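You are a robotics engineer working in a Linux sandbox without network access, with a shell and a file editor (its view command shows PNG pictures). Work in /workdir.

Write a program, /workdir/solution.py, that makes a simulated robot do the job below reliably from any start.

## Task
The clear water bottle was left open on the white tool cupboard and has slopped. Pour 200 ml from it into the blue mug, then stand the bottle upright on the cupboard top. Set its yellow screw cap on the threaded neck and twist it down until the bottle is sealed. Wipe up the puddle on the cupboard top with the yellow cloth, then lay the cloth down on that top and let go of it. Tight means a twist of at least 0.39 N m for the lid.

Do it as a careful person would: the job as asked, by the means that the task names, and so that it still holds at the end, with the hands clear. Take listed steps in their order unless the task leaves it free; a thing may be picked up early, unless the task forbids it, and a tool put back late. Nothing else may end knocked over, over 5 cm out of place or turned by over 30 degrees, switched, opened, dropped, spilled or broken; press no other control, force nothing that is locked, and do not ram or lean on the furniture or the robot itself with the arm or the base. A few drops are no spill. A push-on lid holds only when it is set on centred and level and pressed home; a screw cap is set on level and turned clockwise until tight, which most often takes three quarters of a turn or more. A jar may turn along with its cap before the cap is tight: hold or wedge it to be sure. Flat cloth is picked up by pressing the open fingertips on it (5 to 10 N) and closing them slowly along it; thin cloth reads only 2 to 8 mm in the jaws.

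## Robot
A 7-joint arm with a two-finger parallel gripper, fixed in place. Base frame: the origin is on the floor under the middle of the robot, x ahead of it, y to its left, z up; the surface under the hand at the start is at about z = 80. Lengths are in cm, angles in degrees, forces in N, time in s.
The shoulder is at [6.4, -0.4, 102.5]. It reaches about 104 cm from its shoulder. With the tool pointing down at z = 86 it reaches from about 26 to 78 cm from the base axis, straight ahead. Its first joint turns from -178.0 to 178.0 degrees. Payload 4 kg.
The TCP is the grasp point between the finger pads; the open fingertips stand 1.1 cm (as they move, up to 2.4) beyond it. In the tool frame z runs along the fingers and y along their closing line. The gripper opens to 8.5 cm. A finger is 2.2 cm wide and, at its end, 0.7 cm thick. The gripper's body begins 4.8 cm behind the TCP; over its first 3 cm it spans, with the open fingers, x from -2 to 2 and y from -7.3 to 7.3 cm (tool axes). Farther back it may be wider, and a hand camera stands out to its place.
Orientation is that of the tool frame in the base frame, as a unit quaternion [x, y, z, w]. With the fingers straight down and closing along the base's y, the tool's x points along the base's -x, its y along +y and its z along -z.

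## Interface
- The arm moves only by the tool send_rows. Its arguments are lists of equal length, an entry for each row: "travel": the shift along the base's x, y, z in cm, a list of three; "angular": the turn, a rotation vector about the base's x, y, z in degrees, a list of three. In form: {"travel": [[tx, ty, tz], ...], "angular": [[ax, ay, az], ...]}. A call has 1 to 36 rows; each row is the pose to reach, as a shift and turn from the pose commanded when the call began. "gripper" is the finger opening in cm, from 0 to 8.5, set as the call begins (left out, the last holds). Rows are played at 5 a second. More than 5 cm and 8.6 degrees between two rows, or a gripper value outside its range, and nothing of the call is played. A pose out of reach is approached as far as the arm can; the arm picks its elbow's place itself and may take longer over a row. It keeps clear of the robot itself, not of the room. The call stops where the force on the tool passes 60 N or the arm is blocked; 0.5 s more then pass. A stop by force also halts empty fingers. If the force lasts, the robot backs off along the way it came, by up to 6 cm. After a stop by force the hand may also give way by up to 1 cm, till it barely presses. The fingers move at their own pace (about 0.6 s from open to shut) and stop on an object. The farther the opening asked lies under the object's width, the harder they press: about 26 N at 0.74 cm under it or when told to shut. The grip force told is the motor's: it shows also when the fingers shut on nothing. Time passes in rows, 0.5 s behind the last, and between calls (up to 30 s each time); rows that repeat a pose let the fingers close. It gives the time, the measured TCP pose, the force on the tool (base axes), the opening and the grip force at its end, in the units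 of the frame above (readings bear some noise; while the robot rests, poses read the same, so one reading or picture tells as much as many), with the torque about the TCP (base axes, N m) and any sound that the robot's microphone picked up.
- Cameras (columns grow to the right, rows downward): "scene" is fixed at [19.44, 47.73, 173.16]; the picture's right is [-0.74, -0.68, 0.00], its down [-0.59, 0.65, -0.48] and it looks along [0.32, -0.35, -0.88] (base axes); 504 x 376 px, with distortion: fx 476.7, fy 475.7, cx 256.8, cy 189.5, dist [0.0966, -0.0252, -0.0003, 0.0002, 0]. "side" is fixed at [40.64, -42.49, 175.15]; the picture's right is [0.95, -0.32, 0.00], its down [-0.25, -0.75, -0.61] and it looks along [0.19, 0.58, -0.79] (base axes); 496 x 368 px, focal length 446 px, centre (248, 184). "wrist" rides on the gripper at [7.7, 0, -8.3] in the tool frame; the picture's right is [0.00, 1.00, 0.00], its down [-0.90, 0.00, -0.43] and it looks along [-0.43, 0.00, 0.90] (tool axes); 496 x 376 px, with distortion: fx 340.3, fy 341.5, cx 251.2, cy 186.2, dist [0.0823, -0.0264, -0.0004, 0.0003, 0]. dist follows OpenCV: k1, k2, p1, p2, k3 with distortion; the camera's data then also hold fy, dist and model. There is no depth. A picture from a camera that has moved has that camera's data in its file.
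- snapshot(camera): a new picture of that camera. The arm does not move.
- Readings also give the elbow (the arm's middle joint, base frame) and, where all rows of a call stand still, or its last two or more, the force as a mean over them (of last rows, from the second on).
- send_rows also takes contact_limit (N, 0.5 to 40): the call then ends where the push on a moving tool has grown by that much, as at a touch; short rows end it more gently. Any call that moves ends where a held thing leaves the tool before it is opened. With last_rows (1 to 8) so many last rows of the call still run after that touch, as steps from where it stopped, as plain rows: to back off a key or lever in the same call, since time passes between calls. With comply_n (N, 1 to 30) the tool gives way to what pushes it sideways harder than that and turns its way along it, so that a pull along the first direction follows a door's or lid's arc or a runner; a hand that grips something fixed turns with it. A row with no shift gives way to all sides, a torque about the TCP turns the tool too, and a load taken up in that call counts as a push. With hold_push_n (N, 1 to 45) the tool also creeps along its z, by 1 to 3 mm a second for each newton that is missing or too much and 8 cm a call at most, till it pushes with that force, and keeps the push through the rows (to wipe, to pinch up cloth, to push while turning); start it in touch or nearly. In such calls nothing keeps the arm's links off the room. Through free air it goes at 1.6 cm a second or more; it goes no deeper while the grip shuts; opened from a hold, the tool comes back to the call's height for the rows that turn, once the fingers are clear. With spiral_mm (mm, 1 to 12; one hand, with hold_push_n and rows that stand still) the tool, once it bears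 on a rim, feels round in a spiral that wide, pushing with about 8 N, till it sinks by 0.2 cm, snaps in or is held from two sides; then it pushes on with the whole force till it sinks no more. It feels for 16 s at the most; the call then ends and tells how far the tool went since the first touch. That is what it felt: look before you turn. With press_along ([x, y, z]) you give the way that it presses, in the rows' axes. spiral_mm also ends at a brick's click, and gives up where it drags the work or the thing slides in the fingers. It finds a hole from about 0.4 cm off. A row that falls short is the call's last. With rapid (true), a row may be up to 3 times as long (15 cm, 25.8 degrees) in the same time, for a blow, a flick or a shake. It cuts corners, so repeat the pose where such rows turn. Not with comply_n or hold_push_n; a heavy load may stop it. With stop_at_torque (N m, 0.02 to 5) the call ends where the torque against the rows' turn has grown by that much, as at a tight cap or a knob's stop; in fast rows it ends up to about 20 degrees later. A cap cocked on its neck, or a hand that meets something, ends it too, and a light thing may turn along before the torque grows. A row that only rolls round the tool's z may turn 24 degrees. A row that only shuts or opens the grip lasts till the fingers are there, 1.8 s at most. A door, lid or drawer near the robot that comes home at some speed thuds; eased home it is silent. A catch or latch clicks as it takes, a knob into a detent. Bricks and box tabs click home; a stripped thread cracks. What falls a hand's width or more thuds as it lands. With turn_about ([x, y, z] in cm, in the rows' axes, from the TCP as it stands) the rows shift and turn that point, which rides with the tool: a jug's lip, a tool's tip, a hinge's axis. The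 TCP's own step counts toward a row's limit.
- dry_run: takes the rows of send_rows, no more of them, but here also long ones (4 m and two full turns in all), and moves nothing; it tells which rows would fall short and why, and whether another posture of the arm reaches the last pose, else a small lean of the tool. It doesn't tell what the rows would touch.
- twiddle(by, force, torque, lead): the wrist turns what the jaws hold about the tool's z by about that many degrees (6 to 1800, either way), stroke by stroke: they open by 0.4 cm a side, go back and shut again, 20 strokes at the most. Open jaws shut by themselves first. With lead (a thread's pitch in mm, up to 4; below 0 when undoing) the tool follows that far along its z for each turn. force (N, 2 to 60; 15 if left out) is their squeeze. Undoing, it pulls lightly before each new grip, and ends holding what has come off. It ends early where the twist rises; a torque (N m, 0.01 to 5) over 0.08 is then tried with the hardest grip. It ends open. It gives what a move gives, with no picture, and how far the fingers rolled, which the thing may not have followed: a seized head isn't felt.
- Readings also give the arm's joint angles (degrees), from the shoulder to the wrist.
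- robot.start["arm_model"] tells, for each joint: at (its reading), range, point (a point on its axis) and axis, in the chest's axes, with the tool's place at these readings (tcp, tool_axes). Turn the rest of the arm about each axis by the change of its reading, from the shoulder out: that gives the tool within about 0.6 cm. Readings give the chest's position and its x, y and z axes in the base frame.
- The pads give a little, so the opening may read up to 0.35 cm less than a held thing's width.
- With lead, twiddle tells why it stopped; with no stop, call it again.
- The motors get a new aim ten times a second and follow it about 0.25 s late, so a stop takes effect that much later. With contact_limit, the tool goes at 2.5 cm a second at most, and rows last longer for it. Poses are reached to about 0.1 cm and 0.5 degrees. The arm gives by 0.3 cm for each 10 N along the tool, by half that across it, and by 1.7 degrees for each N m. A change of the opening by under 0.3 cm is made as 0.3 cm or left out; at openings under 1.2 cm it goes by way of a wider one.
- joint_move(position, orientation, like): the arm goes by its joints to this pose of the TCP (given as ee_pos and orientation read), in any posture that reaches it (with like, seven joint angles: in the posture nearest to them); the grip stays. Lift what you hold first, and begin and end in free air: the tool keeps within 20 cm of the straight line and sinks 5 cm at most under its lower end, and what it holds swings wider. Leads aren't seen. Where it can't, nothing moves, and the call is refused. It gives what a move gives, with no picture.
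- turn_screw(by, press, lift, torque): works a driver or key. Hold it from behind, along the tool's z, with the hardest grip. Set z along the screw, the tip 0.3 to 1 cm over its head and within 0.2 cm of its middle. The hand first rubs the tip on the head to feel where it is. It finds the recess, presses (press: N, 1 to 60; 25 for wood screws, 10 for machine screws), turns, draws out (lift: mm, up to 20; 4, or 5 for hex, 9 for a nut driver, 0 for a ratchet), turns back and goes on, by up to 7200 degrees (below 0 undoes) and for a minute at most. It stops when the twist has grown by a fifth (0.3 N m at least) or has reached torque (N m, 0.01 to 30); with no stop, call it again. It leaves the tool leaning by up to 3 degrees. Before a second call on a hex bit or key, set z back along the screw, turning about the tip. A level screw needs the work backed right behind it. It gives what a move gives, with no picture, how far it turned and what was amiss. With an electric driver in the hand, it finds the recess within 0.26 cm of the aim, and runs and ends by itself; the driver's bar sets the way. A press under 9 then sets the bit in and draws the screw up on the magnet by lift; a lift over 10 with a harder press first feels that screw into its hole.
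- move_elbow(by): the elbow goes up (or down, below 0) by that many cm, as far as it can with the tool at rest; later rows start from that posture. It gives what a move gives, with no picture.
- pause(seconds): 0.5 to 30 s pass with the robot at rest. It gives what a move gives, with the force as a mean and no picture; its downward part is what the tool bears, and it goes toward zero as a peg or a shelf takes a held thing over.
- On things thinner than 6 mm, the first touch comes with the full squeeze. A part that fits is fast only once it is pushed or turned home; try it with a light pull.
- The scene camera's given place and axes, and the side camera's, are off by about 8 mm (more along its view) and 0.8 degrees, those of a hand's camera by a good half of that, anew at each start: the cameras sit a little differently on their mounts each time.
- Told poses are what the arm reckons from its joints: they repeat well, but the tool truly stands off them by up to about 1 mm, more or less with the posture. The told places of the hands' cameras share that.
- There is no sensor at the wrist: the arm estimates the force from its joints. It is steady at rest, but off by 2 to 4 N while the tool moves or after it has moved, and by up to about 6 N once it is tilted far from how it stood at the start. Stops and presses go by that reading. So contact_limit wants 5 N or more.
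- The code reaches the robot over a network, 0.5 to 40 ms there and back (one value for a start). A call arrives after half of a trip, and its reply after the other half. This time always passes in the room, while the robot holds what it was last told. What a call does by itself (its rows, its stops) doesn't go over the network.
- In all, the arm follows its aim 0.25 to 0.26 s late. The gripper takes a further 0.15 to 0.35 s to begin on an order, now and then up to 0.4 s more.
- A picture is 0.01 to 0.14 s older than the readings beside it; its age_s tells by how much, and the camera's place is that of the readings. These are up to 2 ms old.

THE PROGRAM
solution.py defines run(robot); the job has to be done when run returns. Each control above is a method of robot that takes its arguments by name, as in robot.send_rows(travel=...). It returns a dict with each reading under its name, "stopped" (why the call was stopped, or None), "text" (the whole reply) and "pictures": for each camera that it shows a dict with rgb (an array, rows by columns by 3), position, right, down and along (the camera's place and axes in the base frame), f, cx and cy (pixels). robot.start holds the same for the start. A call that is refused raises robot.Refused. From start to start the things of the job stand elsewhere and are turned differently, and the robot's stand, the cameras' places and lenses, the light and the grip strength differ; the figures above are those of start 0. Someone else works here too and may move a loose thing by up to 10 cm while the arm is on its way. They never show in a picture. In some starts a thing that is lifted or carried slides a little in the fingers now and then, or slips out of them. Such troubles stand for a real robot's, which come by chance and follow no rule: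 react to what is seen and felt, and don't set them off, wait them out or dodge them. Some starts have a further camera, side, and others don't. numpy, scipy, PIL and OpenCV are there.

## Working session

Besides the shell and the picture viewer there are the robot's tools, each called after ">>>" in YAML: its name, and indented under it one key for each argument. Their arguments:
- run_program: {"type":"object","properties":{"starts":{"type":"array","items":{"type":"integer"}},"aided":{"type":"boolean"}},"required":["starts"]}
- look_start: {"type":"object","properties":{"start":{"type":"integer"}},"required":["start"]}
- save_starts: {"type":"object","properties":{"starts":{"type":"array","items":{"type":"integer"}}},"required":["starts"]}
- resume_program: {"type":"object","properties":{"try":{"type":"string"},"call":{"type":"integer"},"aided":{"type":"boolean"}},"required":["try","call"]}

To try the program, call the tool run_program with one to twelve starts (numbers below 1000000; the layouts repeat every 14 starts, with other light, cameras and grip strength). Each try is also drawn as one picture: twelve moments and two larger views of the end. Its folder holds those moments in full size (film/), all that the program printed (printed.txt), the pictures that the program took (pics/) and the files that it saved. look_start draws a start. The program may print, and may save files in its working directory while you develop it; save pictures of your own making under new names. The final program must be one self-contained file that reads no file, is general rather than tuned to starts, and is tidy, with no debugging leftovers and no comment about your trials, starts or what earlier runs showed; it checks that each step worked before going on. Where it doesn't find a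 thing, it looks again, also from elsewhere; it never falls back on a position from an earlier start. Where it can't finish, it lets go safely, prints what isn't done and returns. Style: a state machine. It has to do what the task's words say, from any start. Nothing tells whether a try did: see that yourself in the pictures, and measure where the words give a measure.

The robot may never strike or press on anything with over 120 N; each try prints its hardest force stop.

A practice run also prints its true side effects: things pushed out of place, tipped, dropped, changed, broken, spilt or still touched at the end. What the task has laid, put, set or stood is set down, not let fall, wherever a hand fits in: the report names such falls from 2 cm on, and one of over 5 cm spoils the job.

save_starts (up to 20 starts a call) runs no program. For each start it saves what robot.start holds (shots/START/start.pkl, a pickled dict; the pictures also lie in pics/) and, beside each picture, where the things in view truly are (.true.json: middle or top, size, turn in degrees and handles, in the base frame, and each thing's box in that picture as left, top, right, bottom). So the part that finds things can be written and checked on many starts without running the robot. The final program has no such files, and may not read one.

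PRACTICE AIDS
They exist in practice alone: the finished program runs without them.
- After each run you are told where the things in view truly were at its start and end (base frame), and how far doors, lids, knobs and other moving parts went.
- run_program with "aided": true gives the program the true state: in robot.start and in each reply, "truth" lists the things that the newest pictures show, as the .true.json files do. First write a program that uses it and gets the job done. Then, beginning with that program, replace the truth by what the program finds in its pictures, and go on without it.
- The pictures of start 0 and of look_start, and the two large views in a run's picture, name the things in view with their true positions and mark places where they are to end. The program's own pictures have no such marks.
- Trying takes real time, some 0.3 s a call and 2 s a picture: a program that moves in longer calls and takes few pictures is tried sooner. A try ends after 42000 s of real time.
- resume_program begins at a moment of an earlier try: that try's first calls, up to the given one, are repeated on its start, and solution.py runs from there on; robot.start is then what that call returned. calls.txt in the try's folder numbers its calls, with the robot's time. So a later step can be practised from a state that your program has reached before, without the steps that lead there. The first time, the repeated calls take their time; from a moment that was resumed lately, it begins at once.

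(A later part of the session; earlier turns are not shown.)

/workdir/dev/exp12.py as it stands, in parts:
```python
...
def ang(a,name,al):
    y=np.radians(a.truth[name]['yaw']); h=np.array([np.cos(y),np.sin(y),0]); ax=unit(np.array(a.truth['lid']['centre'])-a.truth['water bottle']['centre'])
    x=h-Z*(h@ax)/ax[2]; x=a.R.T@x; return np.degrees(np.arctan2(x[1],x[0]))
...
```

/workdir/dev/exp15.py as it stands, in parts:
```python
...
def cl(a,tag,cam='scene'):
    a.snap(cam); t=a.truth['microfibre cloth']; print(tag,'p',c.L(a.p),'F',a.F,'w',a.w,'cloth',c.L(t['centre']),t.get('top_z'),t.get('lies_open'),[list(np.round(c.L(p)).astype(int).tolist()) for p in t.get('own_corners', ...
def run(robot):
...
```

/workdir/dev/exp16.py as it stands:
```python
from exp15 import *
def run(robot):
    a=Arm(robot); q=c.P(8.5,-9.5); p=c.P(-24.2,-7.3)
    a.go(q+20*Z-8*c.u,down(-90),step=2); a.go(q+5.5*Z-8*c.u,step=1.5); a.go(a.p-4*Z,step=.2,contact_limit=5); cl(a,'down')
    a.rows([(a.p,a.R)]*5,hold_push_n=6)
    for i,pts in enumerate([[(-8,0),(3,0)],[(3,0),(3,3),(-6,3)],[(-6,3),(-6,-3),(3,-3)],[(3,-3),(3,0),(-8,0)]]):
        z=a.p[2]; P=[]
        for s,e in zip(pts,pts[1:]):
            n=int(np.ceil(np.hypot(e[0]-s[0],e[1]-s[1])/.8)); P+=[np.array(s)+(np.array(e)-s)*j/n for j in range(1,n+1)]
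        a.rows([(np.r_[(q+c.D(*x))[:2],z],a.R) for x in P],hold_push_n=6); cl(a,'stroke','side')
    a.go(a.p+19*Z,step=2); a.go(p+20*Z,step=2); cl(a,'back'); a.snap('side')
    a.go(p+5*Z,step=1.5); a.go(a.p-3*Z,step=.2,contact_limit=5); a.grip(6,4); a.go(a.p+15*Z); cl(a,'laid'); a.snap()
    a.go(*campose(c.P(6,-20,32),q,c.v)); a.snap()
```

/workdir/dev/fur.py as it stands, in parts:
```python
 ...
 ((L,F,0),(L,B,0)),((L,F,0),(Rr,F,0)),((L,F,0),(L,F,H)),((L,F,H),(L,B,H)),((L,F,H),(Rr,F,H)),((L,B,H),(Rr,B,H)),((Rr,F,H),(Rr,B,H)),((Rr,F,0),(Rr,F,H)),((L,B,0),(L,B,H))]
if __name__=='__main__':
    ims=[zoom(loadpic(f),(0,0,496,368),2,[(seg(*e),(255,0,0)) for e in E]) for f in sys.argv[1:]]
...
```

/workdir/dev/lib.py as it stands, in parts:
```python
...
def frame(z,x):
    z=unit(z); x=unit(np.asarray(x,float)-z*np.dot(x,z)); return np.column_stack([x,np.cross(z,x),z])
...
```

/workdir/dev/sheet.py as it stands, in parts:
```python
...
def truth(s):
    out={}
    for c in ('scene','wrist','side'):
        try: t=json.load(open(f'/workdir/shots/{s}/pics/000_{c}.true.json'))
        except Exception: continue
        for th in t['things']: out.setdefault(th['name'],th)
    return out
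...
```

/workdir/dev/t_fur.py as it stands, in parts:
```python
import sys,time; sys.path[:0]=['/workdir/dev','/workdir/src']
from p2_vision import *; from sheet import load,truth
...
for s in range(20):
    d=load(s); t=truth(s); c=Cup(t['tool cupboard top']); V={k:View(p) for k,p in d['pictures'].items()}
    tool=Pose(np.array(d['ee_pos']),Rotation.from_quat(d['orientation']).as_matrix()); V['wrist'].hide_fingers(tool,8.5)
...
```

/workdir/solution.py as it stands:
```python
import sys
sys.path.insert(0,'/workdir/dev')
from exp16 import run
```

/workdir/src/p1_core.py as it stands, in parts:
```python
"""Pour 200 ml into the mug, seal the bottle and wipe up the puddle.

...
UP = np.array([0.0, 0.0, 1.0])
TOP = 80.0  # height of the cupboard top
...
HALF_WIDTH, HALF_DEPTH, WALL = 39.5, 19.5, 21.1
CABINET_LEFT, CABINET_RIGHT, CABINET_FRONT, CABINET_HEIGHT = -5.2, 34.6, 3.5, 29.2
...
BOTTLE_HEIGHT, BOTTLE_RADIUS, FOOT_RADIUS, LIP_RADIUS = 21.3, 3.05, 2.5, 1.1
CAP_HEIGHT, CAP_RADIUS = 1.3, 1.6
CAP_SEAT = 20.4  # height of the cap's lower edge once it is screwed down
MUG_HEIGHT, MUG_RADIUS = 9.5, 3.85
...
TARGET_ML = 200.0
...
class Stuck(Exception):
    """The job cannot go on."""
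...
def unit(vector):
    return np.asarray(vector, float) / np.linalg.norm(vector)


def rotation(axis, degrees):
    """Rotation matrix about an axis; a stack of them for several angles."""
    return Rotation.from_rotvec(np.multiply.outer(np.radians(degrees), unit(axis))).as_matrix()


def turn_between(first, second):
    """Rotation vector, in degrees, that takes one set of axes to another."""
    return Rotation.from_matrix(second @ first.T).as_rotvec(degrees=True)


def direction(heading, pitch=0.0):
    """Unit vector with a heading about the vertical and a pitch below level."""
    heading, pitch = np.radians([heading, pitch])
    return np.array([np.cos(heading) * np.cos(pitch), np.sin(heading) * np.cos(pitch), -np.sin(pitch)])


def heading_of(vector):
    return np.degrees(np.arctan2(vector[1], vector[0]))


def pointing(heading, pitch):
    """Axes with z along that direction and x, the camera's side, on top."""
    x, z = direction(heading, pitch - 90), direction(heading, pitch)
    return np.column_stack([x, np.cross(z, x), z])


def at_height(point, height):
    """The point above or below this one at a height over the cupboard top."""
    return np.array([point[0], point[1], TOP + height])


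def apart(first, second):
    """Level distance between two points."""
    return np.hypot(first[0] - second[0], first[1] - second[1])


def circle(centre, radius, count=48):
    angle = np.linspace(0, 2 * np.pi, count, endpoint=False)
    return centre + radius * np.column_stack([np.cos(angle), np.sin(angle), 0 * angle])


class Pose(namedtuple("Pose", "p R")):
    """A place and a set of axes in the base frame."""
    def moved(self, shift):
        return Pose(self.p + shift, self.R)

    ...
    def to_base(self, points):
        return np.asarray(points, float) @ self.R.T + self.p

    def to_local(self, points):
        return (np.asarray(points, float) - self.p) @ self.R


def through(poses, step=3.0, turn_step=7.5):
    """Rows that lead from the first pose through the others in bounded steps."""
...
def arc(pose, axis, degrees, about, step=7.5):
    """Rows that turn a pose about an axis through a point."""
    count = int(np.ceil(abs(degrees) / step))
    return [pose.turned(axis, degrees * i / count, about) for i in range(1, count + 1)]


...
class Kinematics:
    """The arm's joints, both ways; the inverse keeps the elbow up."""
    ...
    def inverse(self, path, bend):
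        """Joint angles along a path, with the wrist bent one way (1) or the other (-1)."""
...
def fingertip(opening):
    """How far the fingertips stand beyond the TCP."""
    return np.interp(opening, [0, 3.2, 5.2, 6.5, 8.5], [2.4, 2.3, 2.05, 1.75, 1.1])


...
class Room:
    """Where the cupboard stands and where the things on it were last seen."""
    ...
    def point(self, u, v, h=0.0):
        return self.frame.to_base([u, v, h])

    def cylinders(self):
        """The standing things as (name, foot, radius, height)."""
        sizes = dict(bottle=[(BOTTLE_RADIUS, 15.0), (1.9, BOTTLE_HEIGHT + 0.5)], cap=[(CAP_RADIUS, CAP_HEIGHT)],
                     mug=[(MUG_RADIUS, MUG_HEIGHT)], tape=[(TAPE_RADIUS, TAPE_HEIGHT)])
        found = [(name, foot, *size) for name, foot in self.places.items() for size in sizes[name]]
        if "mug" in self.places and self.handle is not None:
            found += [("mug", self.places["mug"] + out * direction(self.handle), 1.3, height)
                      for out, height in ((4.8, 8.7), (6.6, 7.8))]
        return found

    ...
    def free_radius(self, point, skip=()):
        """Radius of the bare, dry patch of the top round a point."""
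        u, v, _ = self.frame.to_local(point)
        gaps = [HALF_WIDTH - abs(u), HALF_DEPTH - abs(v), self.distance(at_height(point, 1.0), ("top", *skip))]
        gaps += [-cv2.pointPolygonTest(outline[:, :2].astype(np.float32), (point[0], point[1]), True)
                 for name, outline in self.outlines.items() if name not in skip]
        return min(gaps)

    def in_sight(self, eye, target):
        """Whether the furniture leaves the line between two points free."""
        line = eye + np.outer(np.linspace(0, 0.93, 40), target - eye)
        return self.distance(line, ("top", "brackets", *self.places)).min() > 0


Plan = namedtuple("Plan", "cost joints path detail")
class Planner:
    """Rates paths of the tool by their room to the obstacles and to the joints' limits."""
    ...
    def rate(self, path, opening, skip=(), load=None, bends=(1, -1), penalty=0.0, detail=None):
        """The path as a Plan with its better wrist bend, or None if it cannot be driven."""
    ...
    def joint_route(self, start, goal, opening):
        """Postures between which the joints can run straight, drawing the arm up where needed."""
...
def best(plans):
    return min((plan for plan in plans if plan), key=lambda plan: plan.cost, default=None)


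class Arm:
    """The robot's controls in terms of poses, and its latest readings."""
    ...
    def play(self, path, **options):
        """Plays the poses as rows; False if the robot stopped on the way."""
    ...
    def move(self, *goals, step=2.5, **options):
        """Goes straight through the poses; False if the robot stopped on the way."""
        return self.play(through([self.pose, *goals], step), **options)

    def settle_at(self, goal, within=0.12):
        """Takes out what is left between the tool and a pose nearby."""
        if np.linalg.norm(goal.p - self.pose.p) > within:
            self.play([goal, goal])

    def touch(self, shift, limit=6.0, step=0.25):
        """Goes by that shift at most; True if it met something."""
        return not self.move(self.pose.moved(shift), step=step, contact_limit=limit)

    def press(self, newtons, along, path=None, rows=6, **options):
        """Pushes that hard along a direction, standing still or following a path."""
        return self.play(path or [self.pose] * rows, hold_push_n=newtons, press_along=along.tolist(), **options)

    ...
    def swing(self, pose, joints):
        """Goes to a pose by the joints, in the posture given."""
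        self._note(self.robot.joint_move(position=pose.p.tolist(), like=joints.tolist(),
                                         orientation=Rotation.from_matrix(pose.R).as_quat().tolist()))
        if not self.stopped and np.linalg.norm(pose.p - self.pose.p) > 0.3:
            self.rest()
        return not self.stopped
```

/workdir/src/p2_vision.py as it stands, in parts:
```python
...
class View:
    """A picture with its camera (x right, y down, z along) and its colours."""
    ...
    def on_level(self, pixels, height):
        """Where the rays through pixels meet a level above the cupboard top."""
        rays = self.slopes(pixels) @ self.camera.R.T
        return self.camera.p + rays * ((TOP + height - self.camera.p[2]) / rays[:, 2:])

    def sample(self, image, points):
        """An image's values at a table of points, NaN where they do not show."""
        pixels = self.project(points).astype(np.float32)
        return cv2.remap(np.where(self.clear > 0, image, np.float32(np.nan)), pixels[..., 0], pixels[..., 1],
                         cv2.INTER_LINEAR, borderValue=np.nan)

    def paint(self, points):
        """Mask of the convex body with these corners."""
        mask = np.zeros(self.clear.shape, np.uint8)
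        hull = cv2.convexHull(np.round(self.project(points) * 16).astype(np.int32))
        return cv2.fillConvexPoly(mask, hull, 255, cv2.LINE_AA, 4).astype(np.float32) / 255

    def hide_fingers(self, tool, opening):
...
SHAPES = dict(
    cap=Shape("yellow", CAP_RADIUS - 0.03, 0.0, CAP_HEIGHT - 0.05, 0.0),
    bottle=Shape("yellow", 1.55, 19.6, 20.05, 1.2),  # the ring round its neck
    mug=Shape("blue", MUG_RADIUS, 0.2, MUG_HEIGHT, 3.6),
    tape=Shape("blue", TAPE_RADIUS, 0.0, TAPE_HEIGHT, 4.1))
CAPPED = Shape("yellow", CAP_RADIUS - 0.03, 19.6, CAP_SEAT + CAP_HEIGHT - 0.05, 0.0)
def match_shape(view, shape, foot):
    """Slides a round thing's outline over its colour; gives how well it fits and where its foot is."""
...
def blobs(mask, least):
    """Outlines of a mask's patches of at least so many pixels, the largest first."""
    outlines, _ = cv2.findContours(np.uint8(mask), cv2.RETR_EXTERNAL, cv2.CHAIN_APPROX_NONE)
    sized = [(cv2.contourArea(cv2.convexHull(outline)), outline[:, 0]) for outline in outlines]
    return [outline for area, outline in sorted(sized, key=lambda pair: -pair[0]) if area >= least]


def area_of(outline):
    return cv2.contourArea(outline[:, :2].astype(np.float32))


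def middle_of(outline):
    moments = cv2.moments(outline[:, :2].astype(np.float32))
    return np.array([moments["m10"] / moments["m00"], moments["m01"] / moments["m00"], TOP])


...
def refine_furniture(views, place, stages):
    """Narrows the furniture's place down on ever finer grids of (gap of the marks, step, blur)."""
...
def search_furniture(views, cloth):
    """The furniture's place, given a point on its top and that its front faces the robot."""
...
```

```bash
cd /workdir/src; cat > p3_eyes.py <<'EOF'
from p2_vision import *


class Eyes:
    """Takes pictures and keeps the room up to date. The sightings of things that
    stand still also tell how the hand camera really sits on its mount."""

    def __init__(self, robot, arm, room):
        self.robot, self.arm, self.room = robot, arm, room
        self.shapes = dict(SHAPES)
        self.fixed = {name: View(picture) for name, picture in robot.start["pictures"].items() if name != "wrist"}
        self.error = np.zeros(6)  # shift and turn of the hand camera, in its own axes
        self.views = []
        self.tracks = []  # one for each stay of a thing at one place
        self.current = {}  # name -> its present track
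        first = self._hand_view(robot.start["pictures"]["wrist"])
        self.mount = Pose(arm.pose.to_local(first.told.p), arm.pose.R.T @ first.told.R)

    def _hand_view(self, picture):
        view = View(picture)
        view.camera = self._corrected(view.told, self.error)
        view.hide_fingers(self.arm.pose, self.arm.width)
        self.views.append(view)
        return view

    @staticmethod
    def _corrected(told, error):
        return Pose(told.to_base(error[:3]), told.R @ Rotation.from_rotvec(error[3:], degrees=True).as_matrix())

    def pose_for(self, target, heading, pitch, distance, roll=0.0):
        """Tool pose from which the camera sees a target a little above the picture's middle."""
        along = direction(heading, pitch)
        x, y, z = pointing(heading, pitch + 6).T
        axes = rotation(along, roll) @ np.column_stack([y, -x, z]) @ self.mount.R.T
        return Pose(target - distance * along - axes @ self.mount.p, axes)

    def snap(self):
        return self._hand_view(self.robot.snapshot(camera="wrist")["pictures"]["wrist"])

    def look(self, skip=()):
        """Takes a picture with the hand camera and notes the things in it."""
        view = self.snap()
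        self.note(view, skip)
        return view

    def note(self, view, skip=()):
        for name, foot in self._round_things(view, skip).items():
            shape = self.shapes[name]
            anchor = at_height(foot, (shape.low + shape.high) / 2)
            track = self.current.get(name)
            if track is None or apart(track["anchor"], foot) > 0.4 + 0.025 * np.linalg.norm(anchor - view.camera.p):
                track = self.current[name] = dict(anchor=anchor, sightings=[])
                self.tracks.append(track)
            track["sightings"].append((view.told, unit(view.camera.to_local(anchor))))
            view.found[name] = foot
        self._adjust()
        if "mug" in view.found:
            self._note_handle(view)
        if "cloth" not in skip:
            self._note_cloth(view)

    def forget(self, name):
        """Drops what is known of a thing's place."""
        for table in (self.current, self.room.places, self.room.outlines):
            table.pop(name, None)

    def _round_things(self, view, skip):
        matches = []
        for colour in ("yellow", "blue"):
            for outline in blobs(getattr(view, colour) * view.clear > 0.4, 25)[:8]:
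                centre = (outline.min(0) + outline.max(0)) / 2
                for name, shape in self.shapes.items():
                    if shape.colour != colour or name in skip:
                        continue
                    guess = view.on_level(centre, (shape.low + shape.high) / 2)[0]
                    depth = view.camera.to_local(guess)[2]
                    width = np.ptp(outline, axis=0).max() * depth / view.lens[0, 0] / (2 * shape.radius)
                    if 0.6 < width < 2.2 and self.room.on_top(guess, -4.0):
                        matches.append((*match_shape(view, shape, guess), name, centre))
        things, used = {}, []
        for fit, foot, name, centre in sorted(matches, key=lambda match: -match[0]):
            if fit > 0.3 and name not in things and not any(centre is other for other in used):
                things[name] = foot
                used.append(centre)
        return things

    def _adjust(self):
        """Fits the camera's mounting error and the things' places to all sightings."""
        if not self.tracks:
            return
        index, told, rays = zip(*[(i, told, ray) for i, track in enumerate(self.tracks)
                                  for told, ray in track["sightings"]])
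        eyes, axes = np.array([pose.p for pose in told]), np.array([pose.R for pose in told])
        anchors = np.array([track["anchor"] for track in self.tracks])

        def misses(guess):
            anchors[:, :2] = guess[6:].reshape(-1, 2)
            offsets = np.einsum("nij,ni->nj", axes, anchors[list(index)] - eyes) - guess[:3]
            offsets = offsets @ Rotation.from_rotvec(guess[3:6], degrees=True).as_matrix()
            noise = 0.04 + 0.0015 * offsets[:, 2:]
            return np.concatenate([(np.cross(offsets, rays) / noise).ravel(), guess[:3] / 0.4, guess[3:6] / 0.4])

        fit = least_squares(misses, np.concatenate([self.error, anchors[:, :2].ravel()]), loss="soft_l1", f_scale=2)
        self.error = fit.x[:6]
        for track, place in zip(self.tracks, fit.x[6:].reshape(-1, 2)):
            track["anchor"][:2] = place
        for view in self.views:
            view.camera = self._corrected(view.told, self.error)
        self.room.places.update({name: at_height(track["anchor"], 0) for name, track in self.current.items()})

    def _note_handle(self, view):
        """Votes for the heading of the mug's handle: blue beside the mug's own outline."""
        foot = self.room.places["mug"]
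        body = view.paint(np.vstack([circle(at_height(foot, h), MUG_RADIUS + 0.4) for h in (0, MUG_HEIGHT)]))
        headings = np.arange(0, 360, 10)
        bow = [(5.0, 8.0), (6.2, 7.6), (7.1, 6.4), (7.2, 5.0), (6.5, 3.6), (5.2, 2.7)]
        points = np.array([[at_height(foot + out * direction(heading), h) for out, h in bow] for heading in headings])
        votes = np.nansum(view.sample((view.blue - 0.5) * (1 - body), points), axis=1)
        track = self.current["mug"]
        track["votes"] = track.get("votes", 0) + votes + (np.roll(votes, 1) + np.roll(votes, -1)) / 2
        self.room.handle = headings[track["votes"].argmax()]

    def _note_cloth(self, view):
        """Takes the cloth's outline from a picture that shows all of it."""
        outlines = blobs(view.yellow * view.clear > 0.5, 1500)
        if outlines:
            inner = cv2.erode(view.clear, np.ones((5, 5)), borderValue=0)
            outline = view.on_level(cv2.approxPolyDP(outlines[0], 1.5, True)[:, 0], 0.4)
            if (len(outline) > 2 and area_of(outline) > 50 and self.room.on_top(middle_of(outline))
                    and inner[outlines[0][:, 1], outlines[0][:, 0]].mean() > 0.93):
                self.room.outlines["cloth"] = outline
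                view.found["cloth"] = middle_of(outline)

    def guess_cupboard(self):
        """Places the cupboard roughly, from the first pictures; False if they show no cloth to start from."""
        views = [*self.fixed.values(), *self.views]
        outlines = [view.on_level(outline, 0.4) for view in views for outline in blobs(view.yellow > 0.5, 400)[:1]]
        outlines = [outline for outline in outlines if 100 < area_of(outline) < 900]
        if not outlines:
            return False
        self._place_cupboard(search_furniture(views, middle_of(max(outlines, key=area_of)))[0])
        return True

    def fit_cupboard(self):
        """Places the cupboard closely, from the hand camera's pictures; gives how well it fits."""
        rough = np.array([*self.room.frame.p[:2], self.room.ahead - 90])
        place, fit = refine_furniture(self.views, rough, [(4.0, 1.0, 4.0), (2.0, 0.5, 2.5), (0.9, 0.3, 1.5),
                                                          (0.7, 0.12, 1.0), (0.7, 0.04, 1.0)])
        self._place_cupboard(place)
        return fit

    def _place_cupboard(self, place):
        self.room.frame = Pose(at_height(place, 0), rotation(UP, place[2]))

    def watch_fixed(self):
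        """New pictures from the fixed cameras."""
        return {name: View(self.robot.snapshot(camera=name)["pictures"][name]) for name in self.fixed}


# ------------------------------------------------------------------- pouring

# Inner radius of the bottle by height.
BORE_HEIGHTS = [0.3, 0.9, 13.8, 15.1, 17.0, 18.6, 19.2, BOTTLE_HEIGHT]
BORE_RADII = [2.5, 2.95, 2.95, 2.48, 1.78, 1.2, 1.1, 1.08]


def bottle_volume(level, tilt=0.0):
    """Water (ml) under a level, taken from the middle of the foot, in a bottle tilted so far."""
    height, slice_ = np.linspace(BORE_HEIGHTS[0], BOTTLE_HEIGHT, 210, retstep=True)
    radius, tilt = np.interp(height, BORE_HEIGHTS, BORE_RADII), np.radians(max(tilt, 1.0))
    cut = np.clip((np.asarray(level)[..., None] - height * np.cos(tilt)) / np.sin(tilt) / radius, -1, 1)
    return (radius ** 2 * (np.pi - np.arccos(cut) + cut * np.sqrt(1 - cut * cut))).sum(-1) * slice_


class Flow:
    """Reckons how much has run out of the bottle.

    It follows many guesses of the first fill and of the true tilt through a model of
    the flow over the lip, and weighs them by how the bottle gets lighter. The force
    reading is steady only while the arm rests, so each rest has an offset of its own.
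    """
    DISCHARGE = 0.62
    LAG = 0.25  # of the arm behind its rows
    ROW = 0.2  # seconds
    BACK = 5.0  # degrees a row, turning back

    def __init__(self, fill, doubt):
        tilts, volumes, heads = np.arange(30, 121, 1.0), np.arange(0, 561, 4.0), np.linspace(0, 8, 81)
        across, strip = np.linspace(0, 2 * BORE_RADII[-1], 40, retstep=True)
        widths = 2 * np.sqrt(np.maximum(across * (2 * BORE_RADII[-1] - across), 0))
        table = []
        for tilt, sine, cosine in zip(tilts, np.sin(np.radians(tilts)), np.cos(np.radians(tilts))):
            speeds = np.sqrt(2 * 981 * np.maximum(heads[:, None] - across * sine, 0))
            held = bottle_volume(BOTTLE_HEIGHT * cosine - BORE_RADII[-1] * sine + heads, tilt)
            table.append(np.interp(volumes, held, self.DISCHARGE * speeds @ widths * strip))
        self.rate = RegularGridInterpolator((tilts, volumes), table, bounds_error=False, fill_value=0.0)
        fills, self.skews = np.array(list(product(np.linspace(-3, 3, 61), np.linspace(-2, 2, 9)))).T
        self.misfit = fills ** 2 + (self.skews / 0.7) ** 2
        self.first = np.clip(fill + doubt * fills, 0, 550)
        self.left = self.first.copy()
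        self.time, self.tilt, self.rests = 0.0, 0.0, []

    def _mean(self, values):
        misfit = self.misfit.copy()
        for rest in filter(None, self.rests):
            misfit += np.var(rest, axis=0) * len(rest) / 2.0 ** 2
        return np.average(values, weights=np.exp((misfit.min() - misfit) / 2))

    @property
    def poured(self):
        return self._mean(self.first - self.left)

    def _drain(self, left, skews, times, tilts):
        """What is left after the tilt has followed that course."""
        moments, step = np.linspace(times[0], times[-1], int((times[-1] - times[0]) / 0.05) + 2, retstep=True)
        for tilt in np.interp(moments[:-1] + step / 2, times, tilts):
            left = left - step * self.rate(np.column_stack([tilt + skews, left]))
        return left

    def turned(self, rows, tilt, time):
        """Notes a call that turned the bottle to this tilt over so many rows, and ended then."""
        end = time - 0.5 + self.LAG
        times = [self.time, max(self.time, end - rows * self.ROW), end, time]
        self.left = self._drain(self.left, self.skews, times, [self.tilt, self.tilt, tilt, tilt])
        self.time, self.tilt = time, tilt
        self.rests.append([])

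    def weighed(self, upward_force, time):
        """Notes the mean force over a short rest that ended then."""
        for moment in (time - 0.25, time):
            self.left = self._drain(self.left, self.skews, [self.time, moment], [self.tilt] * 2)
            self.time = moment
            if moment < time:
                self.rests[-1].append(upward_force / 0.00981 + self.left)

    def outcome(self, tilt, rows, wait):
        """Total poured if the bottle is turned to this tilt, kept there and turned back."""
        times = np.cumsum([0, self.LAG, rows * self.ROW, wait, 25 / self.BACK * self.ROW])
        left = self._drain(np.array([self._mean(self.left)]), np.array([self._mean(self.skews)]),
                           times, [self.tilt, self.tilt, tilt, tilt, tilt - 25])
        return self._mean(self.first) - left[0]

    def safe_tilt(self):
        """A tilt at which no water reaches the lip yet."""
        most = self._mean(self.left) + 2.5 * np.sqrt(self._mean((self.left - self._mean(self.left)) ** 2))
        return max(tilt for tilt in range(30, 80) if tilt == 30 or self.rate([tilt + 6, most])[0] == 0)
EOF
python3 - <<'EOF'
s=open('p1_core.py').read()
s=s.replace('''    def cylinders(self):''','''    def on_top(self, point, margin=0.0):
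        u, v, _ = self.frame.to_local(point)
        return min(HALF_WIDTH - abs(u), HALF_DEPTH - abs(v)) > margin

    def cylinders(self):''')
open('p1_core.py','w').write(s)
EOF
cat > p4_job.py <<'EOF'
from p3_eyes import *


# ------------------------------------------------------------------- the job

GRASP_HEIGHT = 9.5  # of the TCP on the bottle
CARRY_HEIGHT = 2.0  # of the bottle's foot
CAP_OPENING = 5.0
CLOTH_OPENING = 6.5
WEDGE_TILT = 40.0
WEDGE_TWIST = 36.0


def bottle_balls(tool, foot, heights=(3, 7, 11, 13, 17, 20.5)):
    """Balls round the upright bottle, in the frame of the tool that holds it."""
    return np.array([[*tool.to_local(foot + h * UP), np.interp(h, [13, 19], [BOTTLE_RADIUS, 1.6])] for h in heights])


def cap_grip(under, heading, lean, tip_height):
    """Tool pose with the pads on a cap, given the middle of the cap's underside."""
    axes = pointing(heading, 90 - lean)
    off_middle = 0.45 * np.sin(np.radians(lean)) * axes[:, 0]
    return Pose(under + tip_height * UP - fingertip(2 * CAP_RADIUS) * axes[:, 2] + off_middle, axes)


def dense(poses):
    return [poses[0], *through(poses)]


class Job:
    """The state machine. Each state is a method that returns the next one, or None at the end."""
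    VISITS = 6

    def __init__(self, robot):
        self.robot = robot
        self.arm = Arm(robot)
        self.kinematics = Kinematics(robot.start)
        self.room = Room()
        self.planner = Planner(self.kinematics, self.room)
        self.eyes = Eyes(robot, self.arm, self.room)
        self.to_do = ["pour the water", "stand the bottle up", "seal the bottle", "wipe up the puddle",
                      "lay the cloth down"]
        self.held = None  # name of what is in the fingers
        self.grip_pitch = 0.0
        self.flow = None
        self.to_pour = TARGET_ML
        self.cap_plan = None
        self.cap_in_hand = None

    def run(self):
        state, visits = self.survey, Counter()
        try:
            while state:
                visits[state.__name__] += 1
                if visits[state.__name__] > self.VISITS:
                    raise Stuck(f"{state.__name__.replace('_', ' ')} keeps failing")
                state = state()
        except (Stuck, self.robot.Refused) as trouble:
            self.give_up(trouble)

    def finished(self, step):
        if step in self.to_do:
            self.to_do.remove(step)

    def give_up(self, trouble):
        print(f"Stopped: {trouble}. Not done: {', '.join(self.to_do)}.")

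    # ---------------------------------------------------- getting about, looking

    def travel(self, plan, what, opening=None):
        """Takes the empty hand to where a plan begins."""
        if plan is None:
            raise Stuck(f"the arm finds no way to {what}")
        route = self.planner.joint_route(self.arm.joints, plan.joints, self.arm.width)
        poses = [*map(self.kinematics.pose, route[:-1]), plan.path[0]]
        for pose, joints in zip(poses, route):
            if not self.arm.swing(pose, joints):
                raise Stuck(f"the arm was stopped on its way to {what}")
        if opening is not None and abs(opening - self.arm.width) > 0.3:
            self.arm.grip(opening, rows=2)

    def look_at(self, target, distance, turn=-15, pitch=60, roll=0):
        """Looks at a point from about that direction, turned so far left of straight at the wall."""
        def plan(more_turn, more_pitch, farther):
            heading, reach = self.room.ahead + turn + more_turn, distance + farther
            if self.room.in_sight(target - reach * direction(heading, pitch + more_pitch), target):
                pose = self.eyes.pose_for(target, heading, pitch + more_pitch, reach, roll)
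                return self.planner.rate([pose], 8.5, penalty=abs(more_turn) / 90 + abs(more_pitch) / 30 + farther / 20)
            return None

        options = product(range(-60, 61, 15), (-16, -8, 0, 8), (0, 6, 12))
        self.travel(best(plan(*option) for option in options), "a place to look from", 8.5)
        return self.eyes.look()

    def search(self, name):
        """Looks for a thing where it was last, then all over the top."""
        known = {**self.room.places, **{key: middle_of(outline) for key, outline in self.room.outlines.items()}}
        height = dict(bottle=14.0, mug=5.0).get(name, 0.0)
        spots = [(known[name] + height * UP, 50 if name == "cloth" else 38, -20)] if name in known else []
        spots += [(self.room.point(u, v, height / 2), 52, turn)
                  for u, v, turn in ((-22, 2, 0), (-2, -8, -30), (-18, 8, -50), (-26, -8, 20), (18, -8, -45))]
        for spot in spots:
            if name in self.look_at(*spot).found:
                return
        raise Stuck(f"the {name} is nowhere to be seen")

    def bottle_pose(self, foot, heading):
        """Tool pose with the upright bottle in the hand."""
        return Pose(foot + GRASP_HEIGHT * UP, pointing(heading, self.grip_pitch))

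    def carry_plan(self, path, load, skip):
        """Plans from the present pose onto a path, directly or over the open part of the top."""
        here = self.arm.pose
        ways = [[]] + [[Pose(at_height(self.room.point(u, v), here.p[2] - TOP), path[0].R)]
                       for u, v in ((-20, -2), (-28, -8), (-14, -10))]
        plans = []
        for way in ways:
            plans.append(self.planner.rate(dense([here, *way, path[0]]) + path[1:], self.arm.width, skip, load,
                                           (self.arm.bend,), penalty=0.2 * len(way), detail=way))
            if plans[0] and plans[0].cost < 0.4:
                break
        return best(plans)

    # ------------------------------------------------------------------ survey

    def survey(self):
        """Finds the cupboard and the things on it."""
        if not self.eyes.guess_cupboard():
            raise Stuck("the cupboard is nowhere to be seen")
        for u, v, h, distance, turn, pitch, roll in ((-20, 2, 3, 52, -5, 60, 0), (3, -6, 0, 44, -35, 64, 0),
                                                     (-19, 10, 10, 36, -45, 58, -90)):
            self.look_at(self.room.point(u, v, h), distance, turn, pitch, roll)
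            fit = self.eyes.fit_cupboard()
        self.eyes.note(self.eyes.views[0])
        fit = self.eyes.fit_cupboard()
        if fit < 0.3:
            return self.survey
        for name in ("mug", "bottle", "cap", "cloth"):
            if name not in (*self.room.places, *self.room.outlines):
                self.search(name)
        return self.take_bottle

    # ----------------------------------------------------------------- pouring

    def grasp_plan(self):
        def plan(turn, pitch, opening):
            heading = self.room.ahead + turn
            grasp = Pose(at_height(self.room.places["bottle"], GRASP_HEIGHT), pointing(heading, pitch))
            back = -direction(heading)
            poses = [grasp.moved(10 * back + 8 * UP), grasp.moved(5.5 * back), grasp]
            return self.planner.rate(dense(poses), opening, ("bottle",), detail=(poses, pitch, opening),
                                     penalty=abs(turn + 15) / 300 + (pitch - 10) / 40 + (8.5 - opening) / 2)

        return best(plan(*option) for option in product(range(-88, 73, 8), (10, 18), (8.5, 7.5)))

    def take_bottle(self):
        arm, aimed_at = self.arm, self.room.places["bottle"]
        plan = self.grasp_plan()
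        self.travel(plan, "grasp the bottle", plan and plan.detail[2])
        if "bottle" not in self.eyes.look().found:
            self.search("bottle")
            return self.take_bottle
        shift = self.room.places["bottle"] - aimed_at
        if np.linalg.norm(shift) > 0.5:
            return self.take_bottle
        (start, before, grasp), self.grip_pitch, opening = plan.detail
        before, grasp = before.moved(shift), grasp.moved(shift)
        arm.move(before)
        arm.move(grasp, grasp, step=1.2)
        arm.grip(5.3, rows=5)
        if not 5.55 < arm.width < 6.4:
            arm.grip(opening)
            arm.move(before, start)
            self.search("bottle")
            return self.take_bottle
        view = self.eyes.snap()
        if self.flow is None:
            self.flow = Flow(*self.eyes.fill_of_bottle(view, self.room.places["bottle"]))
        self.held = "bottle"
        self.eyes.forget("bottle")
        arm.move(grasp.moved(CARRY_HEIGHT * UP), before.moved(CARRY_HEIGHT * UP), step=1.0)
        return self.pour

    def pour_pose(self, heading, side, tilt):
        """Tool pose with the bottle tilted to one side and its lip led over the mug."""
        towards = direction(heading + 90 * side)
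        short = np.interp(tilt, [0, 55, 72], [11.5, 2.0, 0.8])
        height = np.interp(tilt, [0, 30, 60, 75, 82, 90, 100],
                           [BOTTLE_HEIGHT + CARRY_HEIGHT, 21.2, 15.7, 13.1, 12.1, 11.2, 10.6])
        lip = at_height(self.room.places["mug"] - short * towards, height)
        upright = self.bottle_pose(lip - BOTTLE_HEIGHT * UP - LIP_RADIUS * towards, heading)
        return upright.turned(np.cross(UP, towards), tilt, lip)

    def pour_plan(self):
        load = bottle_balls(self.arm.pose, self.arm.pose.p - GRASP_HEIGHT * UP)
        plans = []
        for turn, side in product(range(-70, 41, 10), (1, -1)):
            heading = self.room.ahead + turn
            towards = direction(heading + 90 * side)
            tilting = [self.pour_pose(heading, side, tilt) for tilt in range(0, 101, 10)]
            over_handle = max(0.0, -towards @ direction(self.room.handle)) ** 6
            tip = self.planner.rate(tilting, self.arm.width, ("mug",), load, (self.arm.bend,),
                                    penalty=0.3 * over_handle + abs(turn + 20) / 300)
            peek = self.bottle_pose(at_height(self.room.places["mug"] - 18 * direction(heading) - 14 * towards,
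                                              CARRY_HEIGHT), heading)
            if tip and self.room.on_top(peek.p, 2.5):
                way = self.carry_plan(dense([peek, tilting[0]]), load, ())
                plans.append(way and way._replace(cost=way.cost + tip.cost, detail=([*way.detail, peek], heading, side)))
        return best(plans)

    def pour(self):
        arm, aimed_at = self.arm, self.room.places["mug"]
        plan = self.pour_plan()
        if plan is None:
            raise Stuck("the arm finds no way to pour")
        way, heading, side = plan.detail
        arm.move(*way, step=1.5)
        if "mug" not in self.eyes.look(skip=("bottle", "cloth")).found:
            return self.stand_bottle
        if apart(self.room.places["mug"], aimed_at) > 1.0:
            return self.pour
        safe = self.flow.safe_tilt()
        arm.move(self.pour_pose(heading, side, 0), step=1.5)
        arm.play([self.pour_pose(heading, side, tilt) for tilt in np.linspace(3, safe, 22)])
        self.eyes.watch_fixed()
        tilt = self.meter_out(lambda angle: self.pour_pose(heading, side, angle), safe)
        arm.play([self.pour_pose(heading, side, angle) for angle in np.linspace(tilt, 0, 18)])
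        return self.stand_bottle

    def meter_out(self, pose_at, tilt):
        """Tips the bottle in a few brisk steps, weighing it between them; gives the tilt it ends at."""
        arm, flow = self.arm, self.flow
        upright = pose_at(0).R.T @ UP

        def turn(tilts, rows):
            arm.play([pose_at(angle) for angle in tilts])
            flow.turned(rows, np.degrees(np.arccos((arm.pose.R @ upright)[2])), arm.time)
            return tilts[-1]

        def rows_to(goal):
            return max(2, int(np.ceil((goal - tilt) / 4)))

        flow.time, flow.tilt, weighings = arm.time, tilt, 3
        for _ in range(25):
            if flow.outcome(flow.tilt, 0, 1.1) > self.to_pour:
                break
            if weighings >= 3 and tilt < 104 and flow.outcome(flow.tilt, 0, 3.5) < self.to_pour:
                amount = min(self.to_pour, flow.poured + (75 if flow.poured < 30 else 135))
                goal = next((goal for goal in np.arange(tilt + 1, 105, 0.5)
                             if flow.outcome(goal, rows_to(goal), 3.8) > amount), 105)
                tilt, weighings = turn(np.linspace(tilt, goal, rows_to(goal) + 1)[1:], rows_to(goal)), 0
            else:
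                arm.rest()
                flow.weighed(arm.force[2], arm.time)
                weighings += 1
        wait = min(range(7), key=lambda rows: abs(flow.outcome(flow.tilt, 0, rows * flow.ROW) - self.to_pour))
        return turn([tilt] * wait + [tilt - flow.BACK * row for row in range(1, 7)], 6)

    def bottle_spots(self):
        """Bare places for the bottle, best first: near the corner, in easy reach, with room to turn the hand."""
        room, spots = self.room, []
        for u, v in product(np.arange(-33, 10, 1.0), np.arange(-13, 13, 1.0)):
            spot = room.point(u, v)
            free = room.free_radius(spot)
            if free > 3.3:
                elbow_room = room.distance(at_height(spot, 25), ("top", *room.places))
                cost = (apart(spot, room.point(CABINET_LEFT - 12, WALL - 12)) / 30 + max(0, 4.5 - free) / 2
                        + max(0, apart(spot, self.kinematics.shoulder) - 61) / 25 + max(0, 12 - elbow_room) / 5
                        + max(0, 15 - apart(spot, room.places["cap"])) / 4)
                spots.append((cost, spot))
        return sorted(spots, key=lambda pair: pair[0])

    def stand_plan(self):
        load = bottle_balls(self.arm.pose, self.arm.pose.p - GRASP_HEIGHT * UP)
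        chosen = None
        for cost, spot in self.bottle_spots()[:60]:
            if chosen and cost > chosen.cost - 0.25:
                break
            for heading in self.room.ahead + np.arange(-60, 31, 15):
                down = self.bottle_pose(spot, heading)
                clear = down.moved(-6 * direction(heading))
                leave = self.planner.rate(dense([down, clear, clear.moved(-4 * direction(heading) + 8 * UP)]), 8.5,
                                          bends=(self.arm.bend,))
                way = leave and self.carry_plan([down.moved(CARRY_HEIGHT * UP)], load, ())
                turn = np.linalg.norm(turn_between(self.arm.pose.R, down.R))
                chosen = best([chosen, way and Plan(cost + way.cost + leave.cost + turn / 400, None, leave.path,
                                                    way.detail)])
        return chosen

    def stand_bottle(self):
        arm, plan = self.arm, self.stand_plan()
        if plan is None:
            raise Stuck("there is no place to stand the bottle")
        arm.move(*plan.detail, plan.path[0].moved(CARRY_HEIGHT * UP), step=1.5)
        self.set_down(plan.path[0].p[2])
        arm.grip(8.5)
        self.held = None
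        self.room.places["bottle"] = at_height(plan.path[0].p, 0)
        arm.play(through([arm.pose, *plan.path[1:]], 2.0))
        if "bottle" not in self.eyes.look().found:
            self.search("bottle")
        self.finished("stand the bottle up")
        return self.check_mug

    def set_down(self, height):
        """Lowers what is held until it bears, at a little under that height of the TCP at the latest."""
        arm = self.arm
        for _ in range(3):
            before = arm.force[2]
            if not arm.touch((height - 0.25 - arm.pose.p[2]) * UP, limit=6) or arm.pose.p[2] < height + 0.2:
                return
            if arm.force[2] - before > 5:
                return

    def check_mug(self):
        for turn in (0, -35):
            self.look_at(at_height(self.room.places["mug"], 7), 22, turn, 66)
        self.finished("pour the water")
        return self.take_cap

    # ----------------------------------------------------------------- capping

    def stroke_plan(self, lean, bends=(1, -1)):
        """The best stroke for running the cap down with the tool leaning so far."""
        def plan(turn, span):
            under = at_height(self.room.places["bottle"], CAP_SEAT + 0.2)
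            grip = cap_grip(under, self.room.ahead + turn + span / 2, lean, 0.25)
            path = [grip.moved(6.5 * UP), grip, *arc(grip, -UP, span, under, 15)]
            return self.planner.rate(path, CAP_OPENING, ("bottle", "cap"), bends=bends,
                                     penalty=(110 - span) / 150 + lean / 40 + abs(turn + 30) / 900,
                                     detail=(self.room.ahead + turn + span / 2, lean, span))

        return best(plan(*option) for option in product(range(-180, 180, 15), (110, 80, 55)))

    def pick_cap_plan(self):
        plans = []
        for lean in (0, 10, 20, 30):
            stroke = self.stroke_plan(lean, (1,))
            if stroke is None:
                continue
            for turn in range(-120, 121, 20):
                tip_height = 0.2 + 1.1 * np.sin(np.radians(lean))
                grip = cap_grip(self.room.places["cap"], stroke.detail[0] + turn, lean, tip_height)
                high = Pose(at_height(grip.p, stroke.path[0].p[2] - TOP), grip.R)
                pick = self.planner.rate(dense([grip.moved(7 * UP), grip, high]), CAP_OPENING, ("cap",), bends=(1,))
                way = pick and self.planner.rate(dense([high, stroke.path[0]]), 3.2, ("cap",), bends=(1,))
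                if way:
                    plans.append(pick._replace(cost=stroke.cost + pick.cost + way.cost + abs(turn) / 900,
                                               detail=(grip, high, stroke.detail)))
            if plans and best(plans).cost < (lean + 10) / 40:
                break
        return best(plans)

    def take_cap(self):
        arm, aimed_at = self.arm, self.room.places["cap"]
        plan = self.pick_cap_plan()
        self.travel(plan, "pick the cap up", CAP_OPENING)
        if "cap" not in self.eyes.look().found:
            self.search("cap")
            return self.take_cap
        shift = self.room.places["cap"] - aimed_at
        if np.linalg.norm(shift) > 1.0:
            return self.take_cap
        grip, high, self.cap_plan = plan.detail
        grip = grip.moved(shift)
        arm.move(grip.moved(1.5 * UP), grip.moved(0.5 * UP), grip, grip, step=2.0)
        arm.settle_at(grip)
        arm.grip(2.5)
        if not 2.85 < arm.width < 3.45:
            arm.grip(CAP_OPENING)
            arm.move(plan.path[0])
            self.search("cap")
            return self.take_cap
        self.cap_in_hand = arm.pose.to_local(self.room.places["cap"]) * [1, 0, 1]
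        self.eyes.snap()
        self.held = "cap"
        self.eyes.forget("cap")
        arm.move(grip.moved(2 * UP), high)
        return self.set_cap

    def over_neck(self, height):
        """Tool pose that holds the cap's underside at that height on the bottle's axis."""
        heading, lean, _ = self.cap_plan
        axes = pointing(heading, 90 - lean)
        return Pose(at_height(self.room.places["bottle"], height) - axes @ self.cap_in_hand, axes)

    def set_cap(self):
        arm = self.arm
        arm.move(self.over_neck(CAP_SEAT + 6.7))
        self.eyes.look(skip=("cap",))
        near = self.over_neck(BOTTLE_HEIGHT + 0.6)
        arm.move(near, near, step=1.5)
        arm.settle_at(near, 0.07)
        arm.touch(-2.0 * UP, step=0.15)
        arm.press(8, -UP)
        self.cap_height = arm.pose.to_base(self.cap_in_hand)[2] - TOP
        self.held = None
        return self.thread_cap

    def unload(self, along):
        """Takes the push along a direction off, so that the hand stays put when it opens."""
        for _ in range(4):
            push = -self.arm.force @ along
            if push < 3.5:
                return
            self.arm.play([self.arm.pose.moved(-0.045 * push * along)] * 2)

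    def thread_cap(self):
        """Runs the cap down stroke by stroke. Once it seats, the bottle merely turns along."""
        arm, (heading, lean, span) = self.arm, self.cap_plan
        axis = at_height(self.room.places["bottle"], CAP_SEAT + 0.15)
        strokes = int(np.ceil(400 / span))
        for stroke in range(strokes):
            arm.grip(0, rows=3)
            arm.press(8, -UP, rows=4)
            self.z0 = arm.pose.p[2]
            arm.press(8, -UP, arc(arm.pose, -UP, span, axis))
            self.z1 = arm.pose.p[2]
            self.unload(-UP)
            arm.grip(4.6, rows=2)
            if stroke < strokes - 1:
                start = cap_grip(axis, heading, lean, 0.25)
                arm.play([*arc(start, -UP, span, axis)[::-1], start, start])
        arm.move(arm.pose.moved(6 * UP))
        self.eyes.shapes["bottle"] = CAPPED
        self.eyes.current.pop("bottle")
        return self.tighten_cap

    def wedge_plan(self):
        """Plans the grip on the cap and the way into the corner, with the twist at its end."""
        room, foot = self.room, self.room.places["bottle"]
        under = at_height(foot, CAP_SEAT)
        plans = []
        for skew, slide in product((0, -10, 10, -20, 20), (4, 7, 10, 13, 16)):
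            inwards = room.ahead - 45 + skew
            away = -direction(inwards)
            pivot = room.point(CABINET_LEFT - 2.6, WALL - 2.2) + FOOT_RADIUS * np.cos(np.radians(WEDGE_TILT)) * away
            start = pivot + (slide - FOOT_RADIUS) * away
            track = np.linspace(pivot + 2 * away, start + FOOT_RADIUS * away, 8)
            if min(room.free_radius(point, ("bottle",)) for point in track[:-2]) < 3.2:
                continue
            if room.free_radius(track[-1], ("bottle",)) < 0.8:
                continue
            for lean in (0, 12, 22, 32):
                grip = cap_grip(under, inwards + WEDGE_TWIST / 2, lean, 0.1)
                stood = grip.moved(start - foot)
                tilting = arc(stood, np.cross(UP, away), WEDGE_TILT, start + FOOT_RADIUS * away, 2.5)
                wedged = tilting[-1].moved(-slide * away)
                axis = direction(inwards, 90 - WEDGE_TILT)
                path = (dense([grip.moved(6 * UP), grip, stood]) + tilting[3::4] + through([tilting[-1], wedged])
                        + arc(wedged, axis, WEDGE_TWIST, wedged.to_base(grip.to_local(under)), 12))
                plan = self.planner.rate(path, 4.0, ("bottle",), bottle_balls(grip, foot, (6, 10, 13)),
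                                         penalty=lean / 40 + abs(skew) / 25 + apart(start, foot) / 30,
                                         detail=(grip, stood, tilting, away, slide))
                plans.append(plan)
        return best(plans)

    def tighten_cap(self):
        arm, aimed_at = self.arm, self.room.places["bottle"]
        plan = self.wedge_plan()
        self.travel(plan, "wedge the bottle in the corner", 4.6)
        self.eyes.look(skip=("cap",))
        grip, stood, tilting, away, slide = plan.detail
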